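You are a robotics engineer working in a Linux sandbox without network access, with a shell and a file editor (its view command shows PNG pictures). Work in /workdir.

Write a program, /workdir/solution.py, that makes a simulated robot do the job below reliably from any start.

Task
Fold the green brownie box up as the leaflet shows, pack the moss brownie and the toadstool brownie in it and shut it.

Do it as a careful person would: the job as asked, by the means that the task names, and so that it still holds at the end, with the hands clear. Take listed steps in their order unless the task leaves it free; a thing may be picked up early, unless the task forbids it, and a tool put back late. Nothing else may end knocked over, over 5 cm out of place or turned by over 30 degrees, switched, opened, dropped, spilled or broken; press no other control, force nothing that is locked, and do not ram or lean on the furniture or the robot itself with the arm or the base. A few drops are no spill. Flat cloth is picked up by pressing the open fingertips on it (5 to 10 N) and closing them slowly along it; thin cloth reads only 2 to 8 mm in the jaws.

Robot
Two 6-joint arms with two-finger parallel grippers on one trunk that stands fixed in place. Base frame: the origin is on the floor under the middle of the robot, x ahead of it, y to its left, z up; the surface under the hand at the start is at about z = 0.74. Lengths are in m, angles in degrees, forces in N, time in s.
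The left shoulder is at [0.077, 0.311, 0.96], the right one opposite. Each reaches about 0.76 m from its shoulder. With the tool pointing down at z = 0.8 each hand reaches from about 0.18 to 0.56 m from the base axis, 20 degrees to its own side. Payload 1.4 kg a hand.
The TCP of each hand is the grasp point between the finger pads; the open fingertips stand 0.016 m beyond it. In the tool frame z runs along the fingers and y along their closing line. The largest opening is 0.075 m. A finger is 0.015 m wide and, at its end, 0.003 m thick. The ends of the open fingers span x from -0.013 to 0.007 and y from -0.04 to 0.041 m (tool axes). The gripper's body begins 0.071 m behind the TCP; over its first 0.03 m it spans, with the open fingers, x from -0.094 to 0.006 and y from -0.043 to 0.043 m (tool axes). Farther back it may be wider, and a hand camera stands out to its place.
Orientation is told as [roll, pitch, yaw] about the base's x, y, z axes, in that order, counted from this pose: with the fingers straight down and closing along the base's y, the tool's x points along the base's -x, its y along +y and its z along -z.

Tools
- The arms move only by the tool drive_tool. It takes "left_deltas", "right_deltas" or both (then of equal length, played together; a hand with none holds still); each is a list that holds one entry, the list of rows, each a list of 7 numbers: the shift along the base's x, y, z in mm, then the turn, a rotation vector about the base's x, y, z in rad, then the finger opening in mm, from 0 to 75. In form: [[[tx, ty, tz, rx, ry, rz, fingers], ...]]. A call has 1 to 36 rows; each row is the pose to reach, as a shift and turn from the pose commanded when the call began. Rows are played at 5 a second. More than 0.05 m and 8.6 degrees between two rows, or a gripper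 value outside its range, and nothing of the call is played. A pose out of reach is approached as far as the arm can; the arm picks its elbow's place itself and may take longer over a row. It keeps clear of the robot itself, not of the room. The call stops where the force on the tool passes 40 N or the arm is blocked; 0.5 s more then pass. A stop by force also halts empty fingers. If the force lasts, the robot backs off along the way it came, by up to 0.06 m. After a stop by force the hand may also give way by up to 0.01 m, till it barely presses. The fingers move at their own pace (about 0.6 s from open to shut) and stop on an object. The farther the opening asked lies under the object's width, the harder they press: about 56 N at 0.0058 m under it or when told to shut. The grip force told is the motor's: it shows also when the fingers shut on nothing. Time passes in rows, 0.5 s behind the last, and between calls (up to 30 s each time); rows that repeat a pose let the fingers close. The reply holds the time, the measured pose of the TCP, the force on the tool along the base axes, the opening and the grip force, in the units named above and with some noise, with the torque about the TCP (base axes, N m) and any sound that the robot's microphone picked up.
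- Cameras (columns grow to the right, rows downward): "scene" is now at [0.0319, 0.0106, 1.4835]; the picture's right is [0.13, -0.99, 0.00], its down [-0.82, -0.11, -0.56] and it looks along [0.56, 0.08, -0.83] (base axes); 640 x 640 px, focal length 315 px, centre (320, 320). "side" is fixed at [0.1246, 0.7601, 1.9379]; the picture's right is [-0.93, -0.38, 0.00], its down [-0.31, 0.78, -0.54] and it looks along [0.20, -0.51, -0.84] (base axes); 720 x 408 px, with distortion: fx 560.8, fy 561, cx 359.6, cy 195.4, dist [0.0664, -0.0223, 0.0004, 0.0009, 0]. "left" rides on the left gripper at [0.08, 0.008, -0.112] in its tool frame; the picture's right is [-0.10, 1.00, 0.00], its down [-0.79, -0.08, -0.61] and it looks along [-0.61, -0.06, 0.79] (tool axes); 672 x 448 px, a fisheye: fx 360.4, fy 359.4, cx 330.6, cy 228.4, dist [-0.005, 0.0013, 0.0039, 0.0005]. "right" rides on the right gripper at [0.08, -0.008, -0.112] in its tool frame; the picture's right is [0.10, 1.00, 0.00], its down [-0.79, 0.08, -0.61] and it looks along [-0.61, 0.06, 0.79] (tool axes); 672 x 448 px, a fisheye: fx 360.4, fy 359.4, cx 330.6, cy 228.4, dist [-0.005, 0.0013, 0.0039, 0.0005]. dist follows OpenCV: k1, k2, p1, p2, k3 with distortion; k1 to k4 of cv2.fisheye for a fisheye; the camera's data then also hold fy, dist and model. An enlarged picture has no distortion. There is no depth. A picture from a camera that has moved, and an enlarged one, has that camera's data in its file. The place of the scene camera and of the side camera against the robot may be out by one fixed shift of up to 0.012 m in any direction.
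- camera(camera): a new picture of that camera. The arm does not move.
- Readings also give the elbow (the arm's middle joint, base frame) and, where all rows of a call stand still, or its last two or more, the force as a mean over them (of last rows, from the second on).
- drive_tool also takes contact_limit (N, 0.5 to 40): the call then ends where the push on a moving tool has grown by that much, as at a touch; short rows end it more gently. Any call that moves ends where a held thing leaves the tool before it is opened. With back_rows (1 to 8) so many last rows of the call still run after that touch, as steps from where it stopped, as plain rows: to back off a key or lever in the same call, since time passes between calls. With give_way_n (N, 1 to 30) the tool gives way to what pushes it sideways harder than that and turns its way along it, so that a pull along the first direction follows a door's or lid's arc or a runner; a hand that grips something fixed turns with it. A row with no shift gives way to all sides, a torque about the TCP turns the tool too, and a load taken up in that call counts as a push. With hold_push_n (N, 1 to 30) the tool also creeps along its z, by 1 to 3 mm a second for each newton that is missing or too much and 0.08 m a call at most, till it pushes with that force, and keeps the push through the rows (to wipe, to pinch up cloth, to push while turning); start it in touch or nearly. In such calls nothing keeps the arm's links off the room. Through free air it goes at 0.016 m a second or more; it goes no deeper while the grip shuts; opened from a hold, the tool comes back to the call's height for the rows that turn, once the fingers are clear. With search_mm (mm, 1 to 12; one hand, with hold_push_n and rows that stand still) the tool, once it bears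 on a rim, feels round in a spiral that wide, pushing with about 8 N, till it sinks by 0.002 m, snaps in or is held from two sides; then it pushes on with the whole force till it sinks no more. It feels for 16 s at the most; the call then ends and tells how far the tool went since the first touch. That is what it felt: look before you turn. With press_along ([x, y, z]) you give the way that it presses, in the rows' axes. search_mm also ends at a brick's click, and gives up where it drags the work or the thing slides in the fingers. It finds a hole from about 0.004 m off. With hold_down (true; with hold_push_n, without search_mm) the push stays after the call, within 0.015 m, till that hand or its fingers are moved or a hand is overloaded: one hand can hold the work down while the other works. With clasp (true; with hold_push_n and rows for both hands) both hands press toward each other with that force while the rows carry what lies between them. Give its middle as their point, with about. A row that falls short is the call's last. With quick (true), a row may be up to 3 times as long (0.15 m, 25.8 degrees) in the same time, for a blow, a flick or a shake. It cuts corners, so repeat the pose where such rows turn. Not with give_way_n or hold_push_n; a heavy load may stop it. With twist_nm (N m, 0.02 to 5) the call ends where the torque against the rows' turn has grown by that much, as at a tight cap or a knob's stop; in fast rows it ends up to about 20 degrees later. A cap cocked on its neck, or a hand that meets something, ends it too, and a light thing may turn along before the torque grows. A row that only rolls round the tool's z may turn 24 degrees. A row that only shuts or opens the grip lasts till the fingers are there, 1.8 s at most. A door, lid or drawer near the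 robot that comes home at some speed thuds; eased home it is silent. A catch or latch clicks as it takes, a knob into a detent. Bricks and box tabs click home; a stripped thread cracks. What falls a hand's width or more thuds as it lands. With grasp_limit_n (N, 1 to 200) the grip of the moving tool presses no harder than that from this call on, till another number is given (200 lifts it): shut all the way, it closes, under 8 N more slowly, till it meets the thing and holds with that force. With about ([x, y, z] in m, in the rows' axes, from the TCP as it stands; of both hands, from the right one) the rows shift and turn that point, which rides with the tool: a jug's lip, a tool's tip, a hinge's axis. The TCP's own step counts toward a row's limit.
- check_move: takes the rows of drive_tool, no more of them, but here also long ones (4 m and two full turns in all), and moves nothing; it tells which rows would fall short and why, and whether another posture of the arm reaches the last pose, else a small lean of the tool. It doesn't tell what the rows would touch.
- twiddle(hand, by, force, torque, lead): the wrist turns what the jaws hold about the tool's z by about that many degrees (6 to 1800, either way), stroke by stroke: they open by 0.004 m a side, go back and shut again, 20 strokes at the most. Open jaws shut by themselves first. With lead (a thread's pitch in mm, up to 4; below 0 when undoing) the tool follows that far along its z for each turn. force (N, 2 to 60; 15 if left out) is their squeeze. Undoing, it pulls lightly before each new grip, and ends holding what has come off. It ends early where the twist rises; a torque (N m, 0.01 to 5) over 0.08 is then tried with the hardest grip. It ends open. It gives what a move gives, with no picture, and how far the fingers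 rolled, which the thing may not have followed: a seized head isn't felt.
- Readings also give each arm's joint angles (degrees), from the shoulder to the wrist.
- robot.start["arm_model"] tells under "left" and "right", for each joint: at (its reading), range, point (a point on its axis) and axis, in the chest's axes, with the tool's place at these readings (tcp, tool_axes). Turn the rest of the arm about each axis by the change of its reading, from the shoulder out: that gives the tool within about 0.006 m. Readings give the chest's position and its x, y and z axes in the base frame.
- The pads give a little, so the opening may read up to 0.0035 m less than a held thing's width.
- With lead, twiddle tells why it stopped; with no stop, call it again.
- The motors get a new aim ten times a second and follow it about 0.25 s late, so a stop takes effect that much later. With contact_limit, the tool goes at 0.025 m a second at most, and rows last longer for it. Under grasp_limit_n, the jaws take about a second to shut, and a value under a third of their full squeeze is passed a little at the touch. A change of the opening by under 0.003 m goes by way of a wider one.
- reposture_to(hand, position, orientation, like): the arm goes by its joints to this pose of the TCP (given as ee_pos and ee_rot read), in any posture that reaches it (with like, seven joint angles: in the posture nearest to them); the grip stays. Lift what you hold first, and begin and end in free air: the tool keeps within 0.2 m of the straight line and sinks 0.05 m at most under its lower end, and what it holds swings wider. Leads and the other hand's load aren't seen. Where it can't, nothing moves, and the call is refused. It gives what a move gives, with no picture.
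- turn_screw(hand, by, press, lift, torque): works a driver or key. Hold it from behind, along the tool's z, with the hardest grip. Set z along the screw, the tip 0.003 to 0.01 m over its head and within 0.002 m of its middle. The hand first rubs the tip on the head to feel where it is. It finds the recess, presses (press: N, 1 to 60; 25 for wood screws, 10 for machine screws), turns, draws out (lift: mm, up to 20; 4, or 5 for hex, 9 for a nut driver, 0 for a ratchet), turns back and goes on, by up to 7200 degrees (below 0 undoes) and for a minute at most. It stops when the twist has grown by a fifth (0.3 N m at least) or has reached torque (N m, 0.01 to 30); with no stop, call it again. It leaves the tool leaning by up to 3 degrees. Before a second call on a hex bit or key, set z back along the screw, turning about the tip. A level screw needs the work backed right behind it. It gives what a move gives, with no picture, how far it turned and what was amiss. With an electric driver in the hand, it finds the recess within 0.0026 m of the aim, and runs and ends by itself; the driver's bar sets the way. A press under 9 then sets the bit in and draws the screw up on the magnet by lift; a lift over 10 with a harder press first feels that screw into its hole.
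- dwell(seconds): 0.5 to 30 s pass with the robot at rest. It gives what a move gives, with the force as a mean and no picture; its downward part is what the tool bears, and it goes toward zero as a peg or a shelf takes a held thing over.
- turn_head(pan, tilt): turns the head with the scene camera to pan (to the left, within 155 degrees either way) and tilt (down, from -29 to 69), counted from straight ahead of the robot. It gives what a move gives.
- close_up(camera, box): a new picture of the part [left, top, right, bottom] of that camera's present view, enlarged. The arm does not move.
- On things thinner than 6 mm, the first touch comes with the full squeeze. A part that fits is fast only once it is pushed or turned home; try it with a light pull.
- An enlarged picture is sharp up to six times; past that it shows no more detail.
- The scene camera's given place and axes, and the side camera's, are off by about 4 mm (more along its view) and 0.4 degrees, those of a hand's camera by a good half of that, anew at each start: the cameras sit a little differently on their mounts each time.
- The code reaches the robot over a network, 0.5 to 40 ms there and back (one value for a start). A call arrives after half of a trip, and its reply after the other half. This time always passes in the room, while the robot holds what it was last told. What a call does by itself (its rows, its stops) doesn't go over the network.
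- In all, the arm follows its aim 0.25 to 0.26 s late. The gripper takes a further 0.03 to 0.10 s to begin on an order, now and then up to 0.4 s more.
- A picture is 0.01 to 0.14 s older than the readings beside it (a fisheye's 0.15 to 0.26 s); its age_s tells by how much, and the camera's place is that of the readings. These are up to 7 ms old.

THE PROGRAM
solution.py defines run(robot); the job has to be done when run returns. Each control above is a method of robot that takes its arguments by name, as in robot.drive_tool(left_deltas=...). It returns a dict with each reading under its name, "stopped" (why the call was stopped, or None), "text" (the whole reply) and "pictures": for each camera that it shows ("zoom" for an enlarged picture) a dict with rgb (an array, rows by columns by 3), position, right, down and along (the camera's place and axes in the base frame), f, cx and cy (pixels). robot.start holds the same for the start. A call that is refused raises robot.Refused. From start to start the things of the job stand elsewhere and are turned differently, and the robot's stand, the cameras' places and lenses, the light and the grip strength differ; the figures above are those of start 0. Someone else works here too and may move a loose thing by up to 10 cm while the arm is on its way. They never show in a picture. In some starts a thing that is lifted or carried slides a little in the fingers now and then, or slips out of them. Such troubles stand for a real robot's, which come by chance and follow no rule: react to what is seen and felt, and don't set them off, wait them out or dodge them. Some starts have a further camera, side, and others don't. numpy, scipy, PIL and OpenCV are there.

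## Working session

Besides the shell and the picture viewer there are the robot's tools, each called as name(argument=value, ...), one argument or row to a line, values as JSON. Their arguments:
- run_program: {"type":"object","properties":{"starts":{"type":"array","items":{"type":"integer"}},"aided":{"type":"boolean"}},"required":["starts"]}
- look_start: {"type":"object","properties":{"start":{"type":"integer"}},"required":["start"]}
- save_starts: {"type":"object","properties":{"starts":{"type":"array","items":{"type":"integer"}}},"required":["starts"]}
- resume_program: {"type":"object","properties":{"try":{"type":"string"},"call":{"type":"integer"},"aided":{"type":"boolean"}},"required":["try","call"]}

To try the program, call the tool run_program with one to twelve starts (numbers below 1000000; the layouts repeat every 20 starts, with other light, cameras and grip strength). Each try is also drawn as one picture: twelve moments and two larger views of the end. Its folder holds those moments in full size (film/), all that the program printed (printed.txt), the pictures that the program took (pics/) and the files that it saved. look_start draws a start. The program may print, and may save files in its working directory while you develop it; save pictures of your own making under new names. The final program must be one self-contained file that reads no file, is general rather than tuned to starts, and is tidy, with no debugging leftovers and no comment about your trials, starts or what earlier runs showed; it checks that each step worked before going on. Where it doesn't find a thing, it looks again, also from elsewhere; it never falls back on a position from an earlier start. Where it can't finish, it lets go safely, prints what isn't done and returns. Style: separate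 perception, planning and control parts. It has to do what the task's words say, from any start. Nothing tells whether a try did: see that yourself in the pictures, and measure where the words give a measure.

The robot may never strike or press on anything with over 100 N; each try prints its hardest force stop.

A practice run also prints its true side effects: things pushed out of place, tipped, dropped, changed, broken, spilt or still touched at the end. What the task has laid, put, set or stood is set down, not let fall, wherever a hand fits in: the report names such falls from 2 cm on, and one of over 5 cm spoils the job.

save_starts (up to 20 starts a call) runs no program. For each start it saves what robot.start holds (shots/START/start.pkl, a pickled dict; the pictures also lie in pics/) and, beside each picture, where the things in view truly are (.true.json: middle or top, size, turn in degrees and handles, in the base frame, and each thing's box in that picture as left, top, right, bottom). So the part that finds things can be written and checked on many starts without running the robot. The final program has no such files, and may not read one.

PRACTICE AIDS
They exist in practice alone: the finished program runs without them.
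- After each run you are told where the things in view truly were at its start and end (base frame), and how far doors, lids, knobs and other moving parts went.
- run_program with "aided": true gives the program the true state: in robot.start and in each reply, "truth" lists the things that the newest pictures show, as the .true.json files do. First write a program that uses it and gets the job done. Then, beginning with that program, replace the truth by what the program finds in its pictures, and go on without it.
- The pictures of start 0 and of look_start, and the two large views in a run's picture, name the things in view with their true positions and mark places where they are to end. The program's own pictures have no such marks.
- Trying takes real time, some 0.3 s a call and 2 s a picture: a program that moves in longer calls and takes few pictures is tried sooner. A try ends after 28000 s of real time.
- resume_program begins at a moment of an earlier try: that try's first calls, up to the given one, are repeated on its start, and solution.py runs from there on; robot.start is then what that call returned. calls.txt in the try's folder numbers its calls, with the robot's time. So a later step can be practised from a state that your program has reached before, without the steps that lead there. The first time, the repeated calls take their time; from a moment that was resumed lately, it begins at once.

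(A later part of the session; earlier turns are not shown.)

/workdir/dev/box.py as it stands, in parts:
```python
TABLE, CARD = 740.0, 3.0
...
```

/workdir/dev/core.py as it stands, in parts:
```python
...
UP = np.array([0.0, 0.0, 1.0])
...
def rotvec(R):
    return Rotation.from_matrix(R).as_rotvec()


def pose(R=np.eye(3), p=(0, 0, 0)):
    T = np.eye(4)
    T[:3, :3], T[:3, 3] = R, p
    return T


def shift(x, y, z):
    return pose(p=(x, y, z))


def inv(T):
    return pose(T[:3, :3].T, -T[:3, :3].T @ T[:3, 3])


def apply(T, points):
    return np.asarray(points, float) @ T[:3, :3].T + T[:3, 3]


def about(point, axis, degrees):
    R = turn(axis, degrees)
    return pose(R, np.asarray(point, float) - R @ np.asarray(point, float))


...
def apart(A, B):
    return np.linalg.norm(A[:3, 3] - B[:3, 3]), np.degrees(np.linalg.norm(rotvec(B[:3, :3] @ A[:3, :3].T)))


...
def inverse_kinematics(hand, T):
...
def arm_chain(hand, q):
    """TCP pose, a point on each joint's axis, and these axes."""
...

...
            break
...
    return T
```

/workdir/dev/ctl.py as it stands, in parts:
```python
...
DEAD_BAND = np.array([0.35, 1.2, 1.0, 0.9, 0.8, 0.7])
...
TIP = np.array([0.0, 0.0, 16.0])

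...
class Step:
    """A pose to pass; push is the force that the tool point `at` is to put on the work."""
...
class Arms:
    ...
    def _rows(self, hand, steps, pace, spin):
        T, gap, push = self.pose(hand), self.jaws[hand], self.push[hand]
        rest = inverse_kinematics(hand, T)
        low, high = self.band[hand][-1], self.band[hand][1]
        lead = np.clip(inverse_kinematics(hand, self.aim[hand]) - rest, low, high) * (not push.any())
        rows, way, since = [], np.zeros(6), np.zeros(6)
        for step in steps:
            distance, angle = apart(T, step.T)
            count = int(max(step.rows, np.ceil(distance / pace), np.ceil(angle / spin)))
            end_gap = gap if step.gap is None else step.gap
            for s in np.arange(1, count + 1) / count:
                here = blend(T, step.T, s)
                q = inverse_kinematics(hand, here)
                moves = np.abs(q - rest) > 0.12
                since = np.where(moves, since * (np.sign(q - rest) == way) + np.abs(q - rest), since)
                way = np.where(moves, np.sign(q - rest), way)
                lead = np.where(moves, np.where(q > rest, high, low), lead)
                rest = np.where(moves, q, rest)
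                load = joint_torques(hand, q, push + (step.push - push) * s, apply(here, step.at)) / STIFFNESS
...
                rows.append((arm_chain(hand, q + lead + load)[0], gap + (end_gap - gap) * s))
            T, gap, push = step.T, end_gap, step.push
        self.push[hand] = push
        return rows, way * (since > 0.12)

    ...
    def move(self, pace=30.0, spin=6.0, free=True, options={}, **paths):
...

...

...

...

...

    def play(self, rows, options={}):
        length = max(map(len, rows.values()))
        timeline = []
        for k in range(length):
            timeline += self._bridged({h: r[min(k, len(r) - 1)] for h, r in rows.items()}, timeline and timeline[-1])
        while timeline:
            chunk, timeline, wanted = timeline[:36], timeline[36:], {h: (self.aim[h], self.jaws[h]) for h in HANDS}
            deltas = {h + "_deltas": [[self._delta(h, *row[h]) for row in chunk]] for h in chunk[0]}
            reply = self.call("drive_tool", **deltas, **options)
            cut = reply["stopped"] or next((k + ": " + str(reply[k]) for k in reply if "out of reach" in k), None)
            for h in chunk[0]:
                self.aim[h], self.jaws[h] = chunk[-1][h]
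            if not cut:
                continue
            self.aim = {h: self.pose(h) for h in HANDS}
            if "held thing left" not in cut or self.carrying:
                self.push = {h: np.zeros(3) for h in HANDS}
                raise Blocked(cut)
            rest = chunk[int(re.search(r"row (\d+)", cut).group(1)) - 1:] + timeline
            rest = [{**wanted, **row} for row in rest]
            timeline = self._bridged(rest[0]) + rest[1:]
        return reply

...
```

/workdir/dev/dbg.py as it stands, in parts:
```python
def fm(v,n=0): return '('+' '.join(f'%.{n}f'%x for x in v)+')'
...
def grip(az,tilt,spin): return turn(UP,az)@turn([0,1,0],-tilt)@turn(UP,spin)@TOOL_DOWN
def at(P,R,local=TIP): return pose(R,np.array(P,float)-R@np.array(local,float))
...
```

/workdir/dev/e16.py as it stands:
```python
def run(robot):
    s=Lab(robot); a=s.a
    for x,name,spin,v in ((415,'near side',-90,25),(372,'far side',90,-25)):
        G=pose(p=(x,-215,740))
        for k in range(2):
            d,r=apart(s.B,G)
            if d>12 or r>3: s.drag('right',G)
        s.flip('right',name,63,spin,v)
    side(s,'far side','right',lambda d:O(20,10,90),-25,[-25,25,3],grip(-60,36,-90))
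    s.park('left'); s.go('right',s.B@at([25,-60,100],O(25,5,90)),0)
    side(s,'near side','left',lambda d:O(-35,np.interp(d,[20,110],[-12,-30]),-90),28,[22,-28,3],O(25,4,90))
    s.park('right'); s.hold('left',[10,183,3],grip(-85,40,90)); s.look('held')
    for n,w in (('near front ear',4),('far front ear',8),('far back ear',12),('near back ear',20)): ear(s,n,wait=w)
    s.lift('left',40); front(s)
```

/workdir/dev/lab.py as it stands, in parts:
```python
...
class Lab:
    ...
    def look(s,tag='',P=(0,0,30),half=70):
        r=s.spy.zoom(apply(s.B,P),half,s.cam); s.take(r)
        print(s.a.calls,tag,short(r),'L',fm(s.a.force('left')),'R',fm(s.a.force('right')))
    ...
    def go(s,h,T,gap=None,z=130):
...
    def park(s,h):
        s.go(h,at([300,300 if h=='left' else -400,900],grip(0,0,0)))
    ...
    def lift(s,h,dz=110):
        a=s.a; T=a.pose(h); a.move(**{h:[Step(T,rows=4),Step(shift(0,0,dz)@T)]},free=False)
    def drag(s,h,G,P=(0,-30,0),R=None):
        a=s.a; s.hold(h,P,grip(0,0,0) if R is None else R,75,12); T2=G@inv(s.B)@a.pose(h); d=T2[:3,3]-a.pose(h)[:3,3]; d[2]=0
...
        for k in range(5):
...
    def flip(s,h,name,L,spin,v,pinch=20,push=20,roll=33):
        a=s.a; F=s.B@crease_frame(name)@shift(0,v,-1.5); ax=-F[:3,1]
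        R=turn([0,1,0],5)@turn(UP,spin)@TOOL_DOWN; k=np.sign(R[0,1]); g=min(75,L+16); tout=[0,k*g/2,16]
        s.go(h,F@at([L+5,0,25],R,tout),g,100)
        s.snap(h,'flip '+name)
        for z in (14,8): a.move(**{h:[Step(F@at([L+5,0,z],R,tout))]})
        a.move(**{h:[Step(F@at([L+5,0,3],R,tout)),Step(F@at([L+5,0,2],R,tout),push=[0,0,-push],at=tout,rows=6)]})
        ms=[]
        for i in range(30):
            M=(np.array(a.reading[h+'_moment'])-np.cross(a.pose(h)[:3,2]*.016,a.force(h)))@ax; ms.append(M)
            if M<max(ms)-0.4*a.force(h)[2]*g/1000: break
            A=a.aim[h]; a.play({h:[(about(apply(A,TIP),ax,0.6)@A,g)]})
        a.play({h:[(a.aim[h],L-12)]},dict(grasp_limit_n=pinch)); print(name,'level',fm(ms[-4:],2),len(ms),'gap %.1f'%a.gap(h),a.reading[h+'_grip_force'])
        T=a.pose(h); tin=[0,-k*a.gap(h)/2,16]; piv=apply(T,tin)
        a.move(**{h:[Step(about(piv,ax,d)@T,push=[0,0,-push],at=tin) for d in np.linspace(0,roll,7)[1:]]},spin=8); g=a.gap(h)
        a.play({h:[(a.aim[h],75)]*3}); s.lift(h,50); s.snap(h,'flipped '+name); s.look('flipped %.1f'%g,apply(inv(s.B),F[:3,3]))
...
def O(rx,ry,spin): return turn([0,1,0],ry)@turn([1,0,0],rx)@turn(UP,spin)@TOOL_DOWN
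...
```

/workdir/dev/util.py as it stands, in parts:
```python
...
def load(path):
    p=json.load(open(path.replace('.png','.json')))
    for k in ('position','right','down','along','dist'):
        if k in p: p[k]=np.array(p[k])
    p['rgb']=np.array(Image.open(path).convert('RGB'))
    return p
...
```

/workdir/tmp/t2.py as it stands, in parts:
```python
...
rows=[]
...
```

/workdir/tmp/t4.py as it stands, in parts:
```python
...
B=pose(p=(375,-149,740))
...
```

run_program(
  starts=[19,13],
  aided=true,
)

```text
start 19: the program crashed; ended at 103 s after 69 calls; force stops 0; side effects: bake box is still touched; picture: runs/034_start19/film.png
truly, at the start (base frame, m): green brownie box middle [0.345, -0.189, 0.741], turned -170.0 degrees; moss brownie middle [0.554, 0.114, 0.758], turned 107.0 degrees; green brownie box inside top [0.345, -0.191, 0.743], turned -170.0 degrees; toadstool brownie middle [0.44, 0.079, 0.758], turned 107.0 degrees; cottage door middle [0.408, 0.372, 0.775], turned -90.0 degrees; forked fir half middle [0.458, 0.362, 0.788], turned -90.0 degrees; pointed fir half middle [0.508, 0.362, 0.792], turned -90.0 degrees; wafer ridge roll middle [0.298, 0.32, 0.76], turned 0.0 degrees; green brownie box back wall middle [0.364, -0.291, 0.741], turned to -0.0 degrees (shut 90.0, open 0.0); green brownie box right side middle [0.244, -0.208, 0.741], turned to -0.0 degrees (shut 90.0, open 0.0); green brownie box right back ear middle [0.261, -0.304, 0.741], turned to 0.0 degrees (shut 90.0, open 0.0); marble wafer board middle [0.298, 0.32, 0.748], turned -90.0 degrees; cottage fence middle [0.408, 0.275, 0.771], turned -90.0 degrees; green brownie box left side middle [0.446, -0.17, 0.741], turned to -0.0 degrees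 (shut 90.0, open 0.0); green brownie box front wall middle [0.326, -0.087, 0.741], turned to -0.0 degrees (shut 90.0, open 0.0); fir drying rack middle [0.458, 0.31, 0.749], turned -90.0 degrees
truly, at the end (base frame, m): green brownie box middle [0.395, -0.214, 0.741], turned -178.0 degrees; moss brownie middle [0.554, 0.114, 0.758], turned 107.0 degrees; green brownie box inside top [0.395, -0.216, 0.743], turned -178.0 degrees; toadstool brownie middle [0.44, 0.079, 0.758], turned 107.0 degrees; green brownie box left side middle [0.497, -0.21, 0.747], turned to 10.0 degrees (shut 90.0, open 0.0); green brownie box right side middle [0.292, -0.218, 0.746], turned to 8.7 degrees (shut 90.0, open 0.0); green brownie box left back ear middle [0.501, -0.307, 0.747], turned to 0.2 degrees (shut 90.0, open 0.0); green brownie box front wall middle [0.39, -0.111, 0.742], turned to 0.2 degrees (shut 90.0, open 0.0); green brownie box right front ear middle [0.288, -0.12, 0.746], turned to -0.0 degrees (shut 90.0, open 0.0); green brownie box wall top middle [0.389, -0.076, 0.742], turned to -0.0 degrees (shut 90.0, open 0.0); green brownie box back wall middle [0.399, -0.317, 0.742], turned to 0.0 degrees (shut 90.0, open 0.0); green brownie box left front ear middle [0.493, -0.112, 0.747], turned to -0.0 degrees (shut 90.0, open 0.0); green brownie box right back ear middle [0.296, -0.316, 0.746], turned to 0.2 degrees (shut 90.0, open 0.0); green brownie box inner wall middle [0.388, -0.041, 0.742], turned to -0.0 degrees (shut 90.0, open 0.0); green brownie box left lid wing middle [0.493, -0.415, 0.742], turned to 0.1 degrees (shut 90.0, open 0.0); green brownie box lid middle [0.403, -0.415, 0.742], turned to -0.1 degrees (shut 90.0, open 0.0)
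truly, parts that move: green brownie box back wall turns from 90 (shut) to 0 (open) degrees: -0 at the start, -0 to 0.2 on the way, 0 at the end; green brownie box right side turns from 90 (shut) to 0 (open) degrees: -0 at the start, -0 to 34.1 on the way, 8.7 at the end; green brownie box right back ear turns from 90 (shut) to 0 (open) degrees: 0 at the start, 0 to 0.3 on the way, 0.2 at the end; green brownie box left side turns from 90 (shut) to 0 (open) degrees: -0 at the start, -0 to 10 on the way, 10 at the end; green brownie box front wall turns from 90 (shut) to 0 (open) degrees: -0 at the start, -0 to 0.3 on the way, 0.2 at the end; green brownie box left back ear turns from 90 (shut) to 0 (open) degrees: 0 at the start, 0 to 0.2 on the way, 0.2 at the end; green brownie box right front ear turns from 90 (shut) to 0 (open) degrees: -0 at the start, -0 to -0 on the way, -0 at the end; green brownie box lid turns from 90 (shut) to 0 (open) degrees: -0 at the start, -0.1 to -0 on the way, -0.1 at the end
8 dragged box(390 -208 741)y4t0 L (-0 0 -0) R (1 1 -3)
15 dragged box(399 -214 741)y2t0 L (-0 0 0) R (-1 1 -2)
near side level (0.41 0.37 0.35 -0.15) 11 gap 64.4 16.1
36 flipped 59.2 box(396 -213 741)y2t0 rs=8 L (0 -1 -0) R (-0 -0 -2)
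43 dragged box(396 -214 742)y2t0 rs=8 L (0 0 0) R (1 -0 -3)
50 dragged box(396 -214 742)y2t0 rs=8 L (1 0 0) R (-1 -0 -3)
far side level (1.12 1.08 1.06 -0.94) 4 gap 70.3 15.8
64 flipped 53.2 box(394 -214 741)y2t0 ls=10 rs=9 L (0 0 1) R (-1 -1 -2)
Traceback (most recent call last):
  File "solution.py", line 416, in run
    side(s,'far side','right',lambda d:O(20,10,90),-25,[-25,25,3],grip(-60,42,-90))
    ~~~~^^^^^^^^^^^^^^^^^^^^^^^^^^^^^^^^^^^^^^^^^^^^^^^^^^^^^^^^^^^^^^^^^^^^^^^^^^^
  File "solution.py", line 353, in side
    s.hold(OTHER[h],HP,HR); s.look('held'); s.snap(h,'held '+name)
    ~~~~~~^^^^^^^^^^^^^^^^
  File "solution.py", line 322, in hold
    a.move(**{h:[Step(a.pose(h),push=[0,0,-f],rows=8)]})
    ~~~~~~^^^^^^^^^^^^^^^^^^^^^^^^^^^^^^^^^^^^^^^^^^^^^^
  File "solution.py", line 228, in move
    reply = self.play({h: rows for h, (rows, _) in planned.items()}, options)
  File "solution.py", line 251, in play
    raise Blocked(cut)
<run_path>.Blocked: stopped in row 8 (left hand): the arm was blocked; the commanded pose is now the measured one

start 13: the program crashed; ended at 46 s after 34 calls; force stops 0; side effects: none; picture: runs/034_start13/film.png
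truly, at the start (base frame, m): green brownie box middle [0.447, -0.144, 0.741], turned 179.0 degrees; moss brownie middle [0.452, 0.139, 0.758], turned -88.0 degrees; green brownie box inside top [0.447, -0.145, 0.743], turned 179.0 degrees; toadstool brownie middle [0.572, 0.142, 0.758], turned -88.0 degrees; green brownie box right side middle [0.344, -0.141, 0.741], turned to -0.0 degrees (shut 90.0, open 0.0); green brownie box right back ear middle [0.342, -0.239, 0.741], turned to 0.0 degrees (shut 90.0, open 0.0); green brownie box back wall middle [0.445, -0.247, 0.741], turned to -0.0 degrees (shut 90.0, open 0.0); cottage door middle [0.458, 0.422, 0.775], turned -90.0 degrees; wafer ridge roll middle [0.348, 0.37, 0.76], turned 0.0 degrees; green brownie box right front ear middle [0.347, -0.043, 0.741], turned to -0.0 degrees (shut 90.0, open 0.0); marble wafer board middle [0.348, 0.37, 0.748], turned -90.0 degrees; green brownie box right lid wing middle [0.352, -0.346, 0.741], turned to 0.0 degrees (shut 90.0, open 0.0); forked fir half middle [0.508, 0.412, 0.788], turned -90.0 degrees; green brownie box front wall middle [0.45, -0.04, 0.741], turned to -0.0 degrees (shut 90.0, open 0.0); green brownie box lid middle [0.442, -0.345, 0.741], turned to -0.0 degrees (shut 90.0, open 0.0); green brownie box left side middle [0.55, -0.146, 0.741], turned to -0.0 degrees (shut 90.0, open 0.0)
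truly, at the end (base frame, m): green brownie box middle [0.42, -0.208, 0.741], turned 178.0 degrees; moss brownie middle [0.452, 0.139, 0.758], turned -88.0 degrees; green brownie box inside top [0.419, -0.209, 0.743], turned 178.0 degrees; toadstool brownie middle [0.572, 0.142, 0.758], turned -88.0 degrees; green brownie box right side middle [0.316, -0.205, 0.744], turned to 4.3 degrees (shut 90.0, open 0.0); green brownie box right back ear middle [0.314, -0.302, 0.744], turned to 0.2 degrees (shut 90.0, open 0.0); green brownie box back wall middle [0.417, -0.311, 0.742], turned to 0.1 degrees (shut 90.0, open 0.0); green brownie box right front ear middle [0.319, -0.107, 0.744], turned to -0.0 degrees (shut 90.0, open 0.0); green brownie box front wall middle [0.422, -0.104, 0.742], turned to 0.1 degrees (shut 90.0, open 0.0); green brownie box wall top middle [0.423, -0.069, 0.742], turned to -0.0 degrees (shut 90.0, open 0.0); green brownie box left side middle [0.523, -0.21, 0.742], turned to 0.2 degrees (shut 90.0, open 0.0); green brownie box right lid wing middle [0.323, -0.41, 0.742], turned to 0.1 degrees (shut 90.0, open 0.0); green brownie box left back ear middle [0.52, -0.308, 0.742], turned to 0.2 degrees (shut 90.0, open 0.0); green brownie box lid middle [0.414, -0.409, 0.742], turned to -0.1 degrees (shut 90.0, open 0.0); cottage door middle [0.458, 0.422, 0.775], turned -90.0 degrees; wafer ridge roll middle [0.348, 0.37, 0.76], turned 0.0 degrees
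truly, parts that move: green brownie box right side turns from 90 (shut) to 0 (open) degrees: -0 at the start, -0 to 4.3 on the way, 4.3 at the end; green brownie box right back ear turns from 90 (shut) to 0 (open) degrees: 0 at the start, 0 to 0.2 on the way, 0.2 at the end; green brownie box back wall turns from 90 (shut) to 0 (open) degrees: -0 at the start, -0 to 0.1 on the way, 0.1 at the end; green brownie box right front ear turns from 90 (shut) to 0 (open) degrees: -0 at the start, -0 to -0 on the way, -0 at the end; green brownie box right lid wing turns from 90 (shut) to 0 (open) degrees: 0 at the start, 0 to 0.1 on the way, 0.1 at the end; green brownie box front wall turns from 90 (shut) to 0 (open) degrees: -0 at the start, -0 to 0.1 on the way, 0.1 at the end; green brownie box lid turns from 90 (shut) to 0 (open) degrees: -0 at the start, -0.1 to -0 on the way, -0.1 at the end; green brownie box left side turns from 90 (shut) to 0 (open) degrees: -0 at the start, -0 to 0.2 on the way, 0.2 at the end
8 dragged box(426 -196 741)y-3t0 L (-0 1 0) R (-1 -0 -2)
15 dragged box(421 -208 741)y-2t0 L (-1 -0 -0) R (-1 1 -2)
near side level (0.58 0.55 0.50 -0.50) 8 gap 69.2 18.5
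33 flipped 53.2 box(420 -208 741)y-2t0 rs=4 L (0 0 0) R (-1 -1 -1)
Traceback (most recent call last):
  File "solution.py", line 414, in run
    if d>12 or r>3: s.drag('right',G)
                    ~~~~~~^^^^^^^^^^^
  File "solution.py", line 326, in drag
    a=s.a; s.hold(h,P,grip(0,0,0) if R is None else R,75,12); T2=G@inv(s.B)@a.pose(h); d=T2[:3,3]-a.pose(h)[:3,3]; d[2]=0
           ~~~~~~^^^^^^^^^^^^^^^^^^^^^^^^^^^^^^^^^^^^^^^^^^^
  File "solution.py", line 319, in hold
    a=s.a; s.go(h,s.B@shift(0,0,25)@at(P,R),gap)
           ~~~~^^^^^^^^^^^^^^^^^^^^^^^^^^^^^^^^^
  File "solution.py", line 315, in go
    a.move(**{h:[Step(lo(A)),Step(lo(T),gap),Step(T)]})
    ~~~~~~^^^^^^^^^^^^^^^^^^^^^^^^^^^^^^^^^^^^^^^^^^^^^
  File "solution.py", line 228, in move
    reply = self.play({h: rows for h, (rows, _) in planned.items()}, options)
  File "solution.py", line 251, in play
    raise Blocked(cut)
<run_path>.Blocked: right hand out of reach, approached as far as the arm can: row 2 (row 2: joint 4 at its end (1 is at the shoulder); short by 0.005 m and 0.0 degrees)
```

```bash
cd /workdir/dev
python3 - <<'E'
s=open('core.py').read()
s+='''

def leaned_within_reach(hand, T, point):
    """T, leaned away from the shoulder about the tool's point as far as the wrist's bend needs."""
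    for _ in range(30):
        q = inverse_kinematics(hand, T)
        if q[3] < 83 and q[2] < 170:
            break
        T = about(apply(T, point), [np.sin(np.radians(q[0])), -np.cos(np.radians(q[0])), 0], 2) @ T
    return T
'''
open('core.py','w').write(s)
s=open('ctl.py').read()
s=s.replace("""                rows.append((arm_chain""","""                load *= min(1.0, MOST_LAG / (np.abs(load).max() + 1e-9))
                rows.append((arm_chain""")
s=s.replace("TIP = np.array","MOST_LAG = 9.0\nTIP = np.array",1)
s=s.replace('''    def play(self''','''    def route(self, hand, T, height, gap=None):
        """Steps that rise to the height over the table, cross by the joints and come down to T."""
        def raised(X, level):
            return leaned_within_reach(hand, shift(0, 0, max(0, level - apply(X, TIP)[2])) @ X, TIP)

        def column(X):
            foot = apply(X, TIP)[2]
            return [raised(X, z) for z in np.arange(TABLE + height, foot + 5, -30)[::-1]]

        up, down = column(self.pose(hand)), column(T)[::-1] + [T]
        first, last = (inverse_kinematics(hand, X) for X in ((up or [self.pose(hand)])[-1], down[0]))
        spans = np.array(apart(arm_chain(hand, first)[0], down[0])) / [44, 8]
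        count = int(np.ceil(max(1, *spans, abs(last[5] - first[5] - last[0] + first[0]) / 8)))
        across = [raised(arm_chain(hand, first + (last - first) * s)[0], TABLE + height)
                  for s in np.arange(1, count) / count]
        return [Step(X) for X in up] + [Step(X, gap) for X in across + down]

    def travel(self, height, **goals):
        """goals: hand -> (pose, opening)."""
        routes = {h: self.route(h, T, height, gap) for h, (T, gap) in goals.items()}
        return self.move(pace=46, spin=8.2, **routes)

    def play(self''')
open('ctl.py','w').write(s)
s=open('lab.py').read()
a=s.index("        a=s.a; A=a.pose(h); lo="); b=s.index("    def park")
s=s[:a]+"        s.a.travel(z,**{h:(T,gap)})\n"+s[b:]
a=s.index("        a.move(**{h:[Step(a.pose(h),push=[0,0,-12]+6"); b=s.index("    def flip")
s=s[:a]+'''        f=[0,0,-12]+6*d/np.linalg.norm(d); C=T2; es=[]
        a.move(**{h:[Step(a.pose(h),push=f),Step(C,push=f)]},pace=15)
        for k in range(5):
            P=a.pose(h); e=(T2-P)[:3,3]*[1,1,0]; w=np.degrees(rotvec(T2[:3,:3]@P[:3,:3].T)[2]); es.append(fm([*e[:2],w]))
            if np.linalg.norm(e)<5 and abs(w)<1.5: break
            C=shift(*e)@about(C[:3,3],UP,w)@C; a.move(**{h:[Step(C,push=f,rows=2)]},pace=15)
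        s.lift(h,40); s.look('dragged'+''.join(es))
'''+s[b:]
s=s.replace("""s.look('flipped %.1f'%g,apply(inv(s.B),F[:3,3]))""","""s.look('flipped %.1f'%g,apply(inv(s.B),F[:3,3]))
        if s.ang.get(name,9)<6.5: s.flip(h,name,L,spin,v,pinch,push,roll)""")
open('lab.py','w').write(s)
E
sed -i 's/grip(-60,42,-90)/grip(-60,36,-90)/' e16.py
./mk.sh core.py box.py ctl.py dbg.py lab.py e16.py; cat > ../tmp/t9.py <<'E'
import sys,pickle; sys.path.insert(0,'dev')
from off import *
exec(open('dev/lab.py').read())
class R: start=pickle.load(open('shots/13/start.pkl','rb'))
a=Arms(R); B=pose(p=(420,-208,740))
T0=B@at([-110,25,70],O(0,-20,-90)); a.pose=lambda h:T0
for st in a.route('right',B@at([0,-30,25],grip(0,0,0)),130): print(fm(apply(st.T,TIP)),fm(inverse_kinematics('right',st.T)))
E
cd ..; python3 tmp/t9.py
```

```text
(310 -183 840) (21 -12 149 25 -7 -110)
(310 -183 870) (21 -16 144 34 -7 -110)
(316 -182 873) (20 -13 140 36 -7 -103)
(322 -181 876) (20 -10 136 38 -6 -97)
(329 -182 878) (19 -6 132 40 -6 -90)
(335 -183 880) (18 -3 128 42 -5 -83)
(342 -185 882) (17 0 124 44 -5 -76)
(349 -187 883) (16 3 120 46 -4 -70)
(356 -190 883) (15 7 116 48 -4 -63)
(364 -194 883) (15 10 112 50 -3 -56)
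(371 -199 883) (14 13 108 52 -3 -49)
(379 -204 882) (13 16 104 53 -2 -43)
(387 -210 881) (12 20 100 55 -2 -36)
(395 -216 879) (11 23 96 57 -1 -29)
(403 -223 877) (10 26 92 59 -1 -22)
(412 -230 874) (10 29 88 61 -0 -15)
(420 -238 870) (9 33 84 63 0 -9)
(420 -238 840) (9 35 88 58 0 -9)
(420 -238 810) (9 37 91 52 0 -9)
(420 -238 780) (9 40 94 46 0 -9)
(420 -238 765) (9 42 94 44 0 -9)
```

```bash
cd /workdir; ls; ls dev
```

```text
dev
pics
runs
shots
solution.py
start0
tmp
box.py
core.py
ctl.py
dbg.py
e1.py
e10.py
e11.py
e12.py
e13.py
e14.py
e15.py
e16.py
e2.py
e3.py
e4.py
e5.py
e6.py
e7.py
e8.py
e9.py
kin.py
lab.py
lib0.py
mk.sh
mont.py
off.py
util.py
```

```bash
cd /workdir/dev; cat core.py box.py
```

```text
import re

import numpy as np
from scipy.spatial.transform import Rotation

HANDS = ("left", "right")
TOOL_DOWN = np.diag([-1.0, 1.0, -1.0])
UP = np.array([0.0, 0.0, 1.0])


def turn(axis, degrees):
    axis = np.asarray(axis, float)
    return Rotation.from_rotvec(axis / np.linalg.norm(axis) * np.radians(degrees)).as_matrix()


def rotvec(R):
    return Rotation.from_matrix(R).as_rotvec()


def pose(R=np.eye(3), p=(0, 0, 0)):
    T = np.eye(4)
    T[:3, :3], T[:3, 3] = R, p
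    return T


def shift(x, y, z):
    return pose(p=(x, y, z))


def inv(T):
    return pose(T[:3, :3].T, -T[:3, :3].T @ T[:3, 3])


def apply(T, points):
    return np.asarray(points, float) @ T[:3, :3].T + T[:3, 3]


def about(point, axis, degrees):
    R = turn(axis, degrees)
    return pose(R, np.asarray(point, float) - R @ np.asarray(point, float))


def blend(A, B, s):
    w = rotvec(B[:3, :3] @ A[:3, :3].T)
    return pose(Rotation.from_rotvec(w * s).as_matrix() @ A[:3, :3], A[:3, 3] + (B[:3, 3] - A[:3, 3]) * s)


def apart(A, B):
    return np.linalg.norm(A[:3, 3] - B[:3, 3]), np.degrees(np.linalg.norm(rotvec(B[:3, :3] @ A[:3, :3].T)))


SHOULDER = {"left": np.array([60.0, 300.0, 960.0]), "right": np.array([60.0, -300.0, 960.0])}
UPPER_ARM, FOREARM, FOREARM_BEND, WRIST_LINK = 264.0, 252.2, np.arctan2(60, 245), 74.0
WRIST_IN_TOOL = np.array([-44.0, 0.0, -166.3])


def inverse_kinematics(hand, T):
    X, Z = T[:3, 0], T[:3, 2]
    W = apply(T, WRIST_IN_TOOL) - SHOULDER[hand]
    yaw = np.arctan2(W[1], W[0])
    out, side = np.array([np.cos(yaw), np.sin(yaw), 0]), np.array([-np.sin(yaw), np.cos(yaw), 0])
    pitch = np.arctan2(-Z @ out, -Z[2])
    r, z = W @ out - 20 + WRIST_LINK * np.sin(pitch), W[2] + WRIST_LINK * np.cos(pitch)
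    span = np.hypot(r, z)
    cosine = (UPPER_ARM ** 2 + span ** 2 - FOREARM ** 2) / (2 * UPPER_ARM * span)
    lift = np.arctan2(r, z) - np.arccos(np.clip(cosine, -1, 1))
    fore = np.arctan2(UPPER_ARM * np.cos(lift) - z, r - UPPER_ARM * np.sin(lift)) + FOREARM_BEND
    rest = np.sin(pitch) * UP - np.cos(pitch) * out
    roll = np.arctan2(np.cross(rest, X) @ -Z, rest @ X)
    return np.degrees([yaw, lift, fore - lift + np.pi / 2, pitch - fore + np.pi / 2,
                       np.arcsin(np.clip(Z @ side, -1, 1)), roll])


def arm_chain(hand, q):
    """TCP pose, a point on each joint's axis, and these axes."""
    yaw, lift, elbow, bend = np.radians(q[:4])
    out, side = np.array([np.cos(yaw), np.sin(yaw), 0]), np.array([-np.sin(yaw), np.cos(yaw), 0])
    fore = lift + elbow - np.pi / 2
    pitch = fore + bend - np.pi / 2
    S = SHOULDER[hand] + 20 * out
    E = S + UPPER_ARM * (np.sin(lift) * out + np.cos(lift) * UP)
    J = E + FOREARM * (np.cos(fore - FOREARM_BEND) * out - np.sin(fore - FOREARM_BEND) * UP)
    link, normal = -np.sin(pitch) * out - np.cos(pitch) * UP, np.cos(pitch) * out - np.sin(pitch) * UP
    W = J + WRIST_LINK * link
    Z = turn(normal, q[4]) @ link
    X = turn(-Z, q[5]) @ -normal
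    R = np.column_stack([X, np.cross(Z, X), Z])
    return (pose(R, W - R @ WRIST_IN_TOOL), np.array([SHOULDER[hand], S, E, J, W, W]),
            np.array([UP, side, side, side, normal, -Z]))


def joint_margin(q):
    return min(q[1] + 88, 118 - q[1], q[2] - 20, 175 - q[2], 88 - abs(q[3]), 88 - abs(q[4]), 118 - abs(q[5]))


def joint_torques(hand, q, force, point):
    _, pivots, axes = arm_chain(hand, q)
    return np.cross(axes, point - pivots) @ force / 1000


def leaned_within_reach(hand, T, point):
    """T, leaned away from the shoulder about the tool's point as far as the wrist's bend needs."""
    for _ in range(30):
        q = inverse_kinematics(hand, T)
        if q[3] < 83 and q[2] < 170:
            break
        T = about(apply(T, point), [np.sin(np.radians(q[0])), -np.cos(np.radians(q[0])), 0], 2) @ T
    return T


TABLE, CARD = 740.0, 3.0


def _mirrored(half):
    return half + [(-x, y) for x, y in reversed(half)]


def _cut_pattern():
    """Panel name -> (parent, direction from its crease outward, the crease's offset, outline), lying flat."""
    front, back = (0, 1), (0, -1)
    panels = {"base": (None, None, None, _mirrored([(71.5, -71.5), (71.5, 71.5)])),
              "front wall": ("base", front, 71.5, _mirrored([(73, 71.5), (73, 134.7)])),
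              "wall top": ("front wall", front, 134.7, _mirrored([(69, 134.7), (69, 141.3)])),
              "inner wall": ("wall top", front, 141.3,
                             _mirrored([(69, 141.3), (66, 202), (56, 202), (54, 205), (24, 205), (22, 202)])),
              "back wall": ("base", back, 71.5, _mirrored([(71.5, -134.7), (71.5, -71.5)])),
              "lid": ("back wall", back, 134.7, _mirrored([(67.5, -266.5), (67.5, -134.7)])),
              "flap": ("lid", back, 266.5, _mirrored([(50, -320), (62, -266.5)]))}
    side = [(71.5, -68.3), (134.6, -68.3), (134.6, 68.3), (71.5, 68.3)]
    ear = [(74.5, 68.3), (132.5, 68.3), (132.5, 108), (122.5, 128), (74.5, 128)]
    wing = [(67, -259), (121.5, -237.5), (121.5, -200.5), (110, -178), (100, -162), (88.5, -150), (77.5, -142.5),
            (67, -140)]
    for name, s in (("near", -1), ("far", 1)):
        panels[name + " side"] = ("base", (s, 0), 71.5, [(s * x, y) for x, y in side][::s])
        panels[name + " wing"] = ("lid", (s, 0), 67.0, [(s * x, y) for x, y in wing][::s])
        for end, t in (("front", 1), ("back", -1)):
            panels[f"{name} {end} ear"] = (name + " side", (0, t), 68.3, [(s * x, t * y) for x, y in ear][::s * t])
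    return panels


PANELS = _cut_pattern()
CREASES = list(PANELS)[1:]


def panel_poses(base, angles):
    """Where each panel's flat pattern has got to; a crease's angle is 0 when flat and 90 when folded up."""
    poses = {"base": base}
    for name in CREASES:
        parent, (x, y), offset, _ = PANELS[name]
        poses[name] = poses[parent] @ about((x * offset, y * offset, CARD / 2), (y, -x, 0), angles.get(name, 0.0))
    return poses


def crease_frame(name):
    """Flat frame on a panel's crease: x points out over the panel, y along the crease, z up."""
    _, (x, y), offset, _ = PANELS[name]
    return pose(np.array([[x, -y, 0], [y, x, 0], [0, 0, 1.0]]), (x * offset, y * offset, CARD / 2))
```

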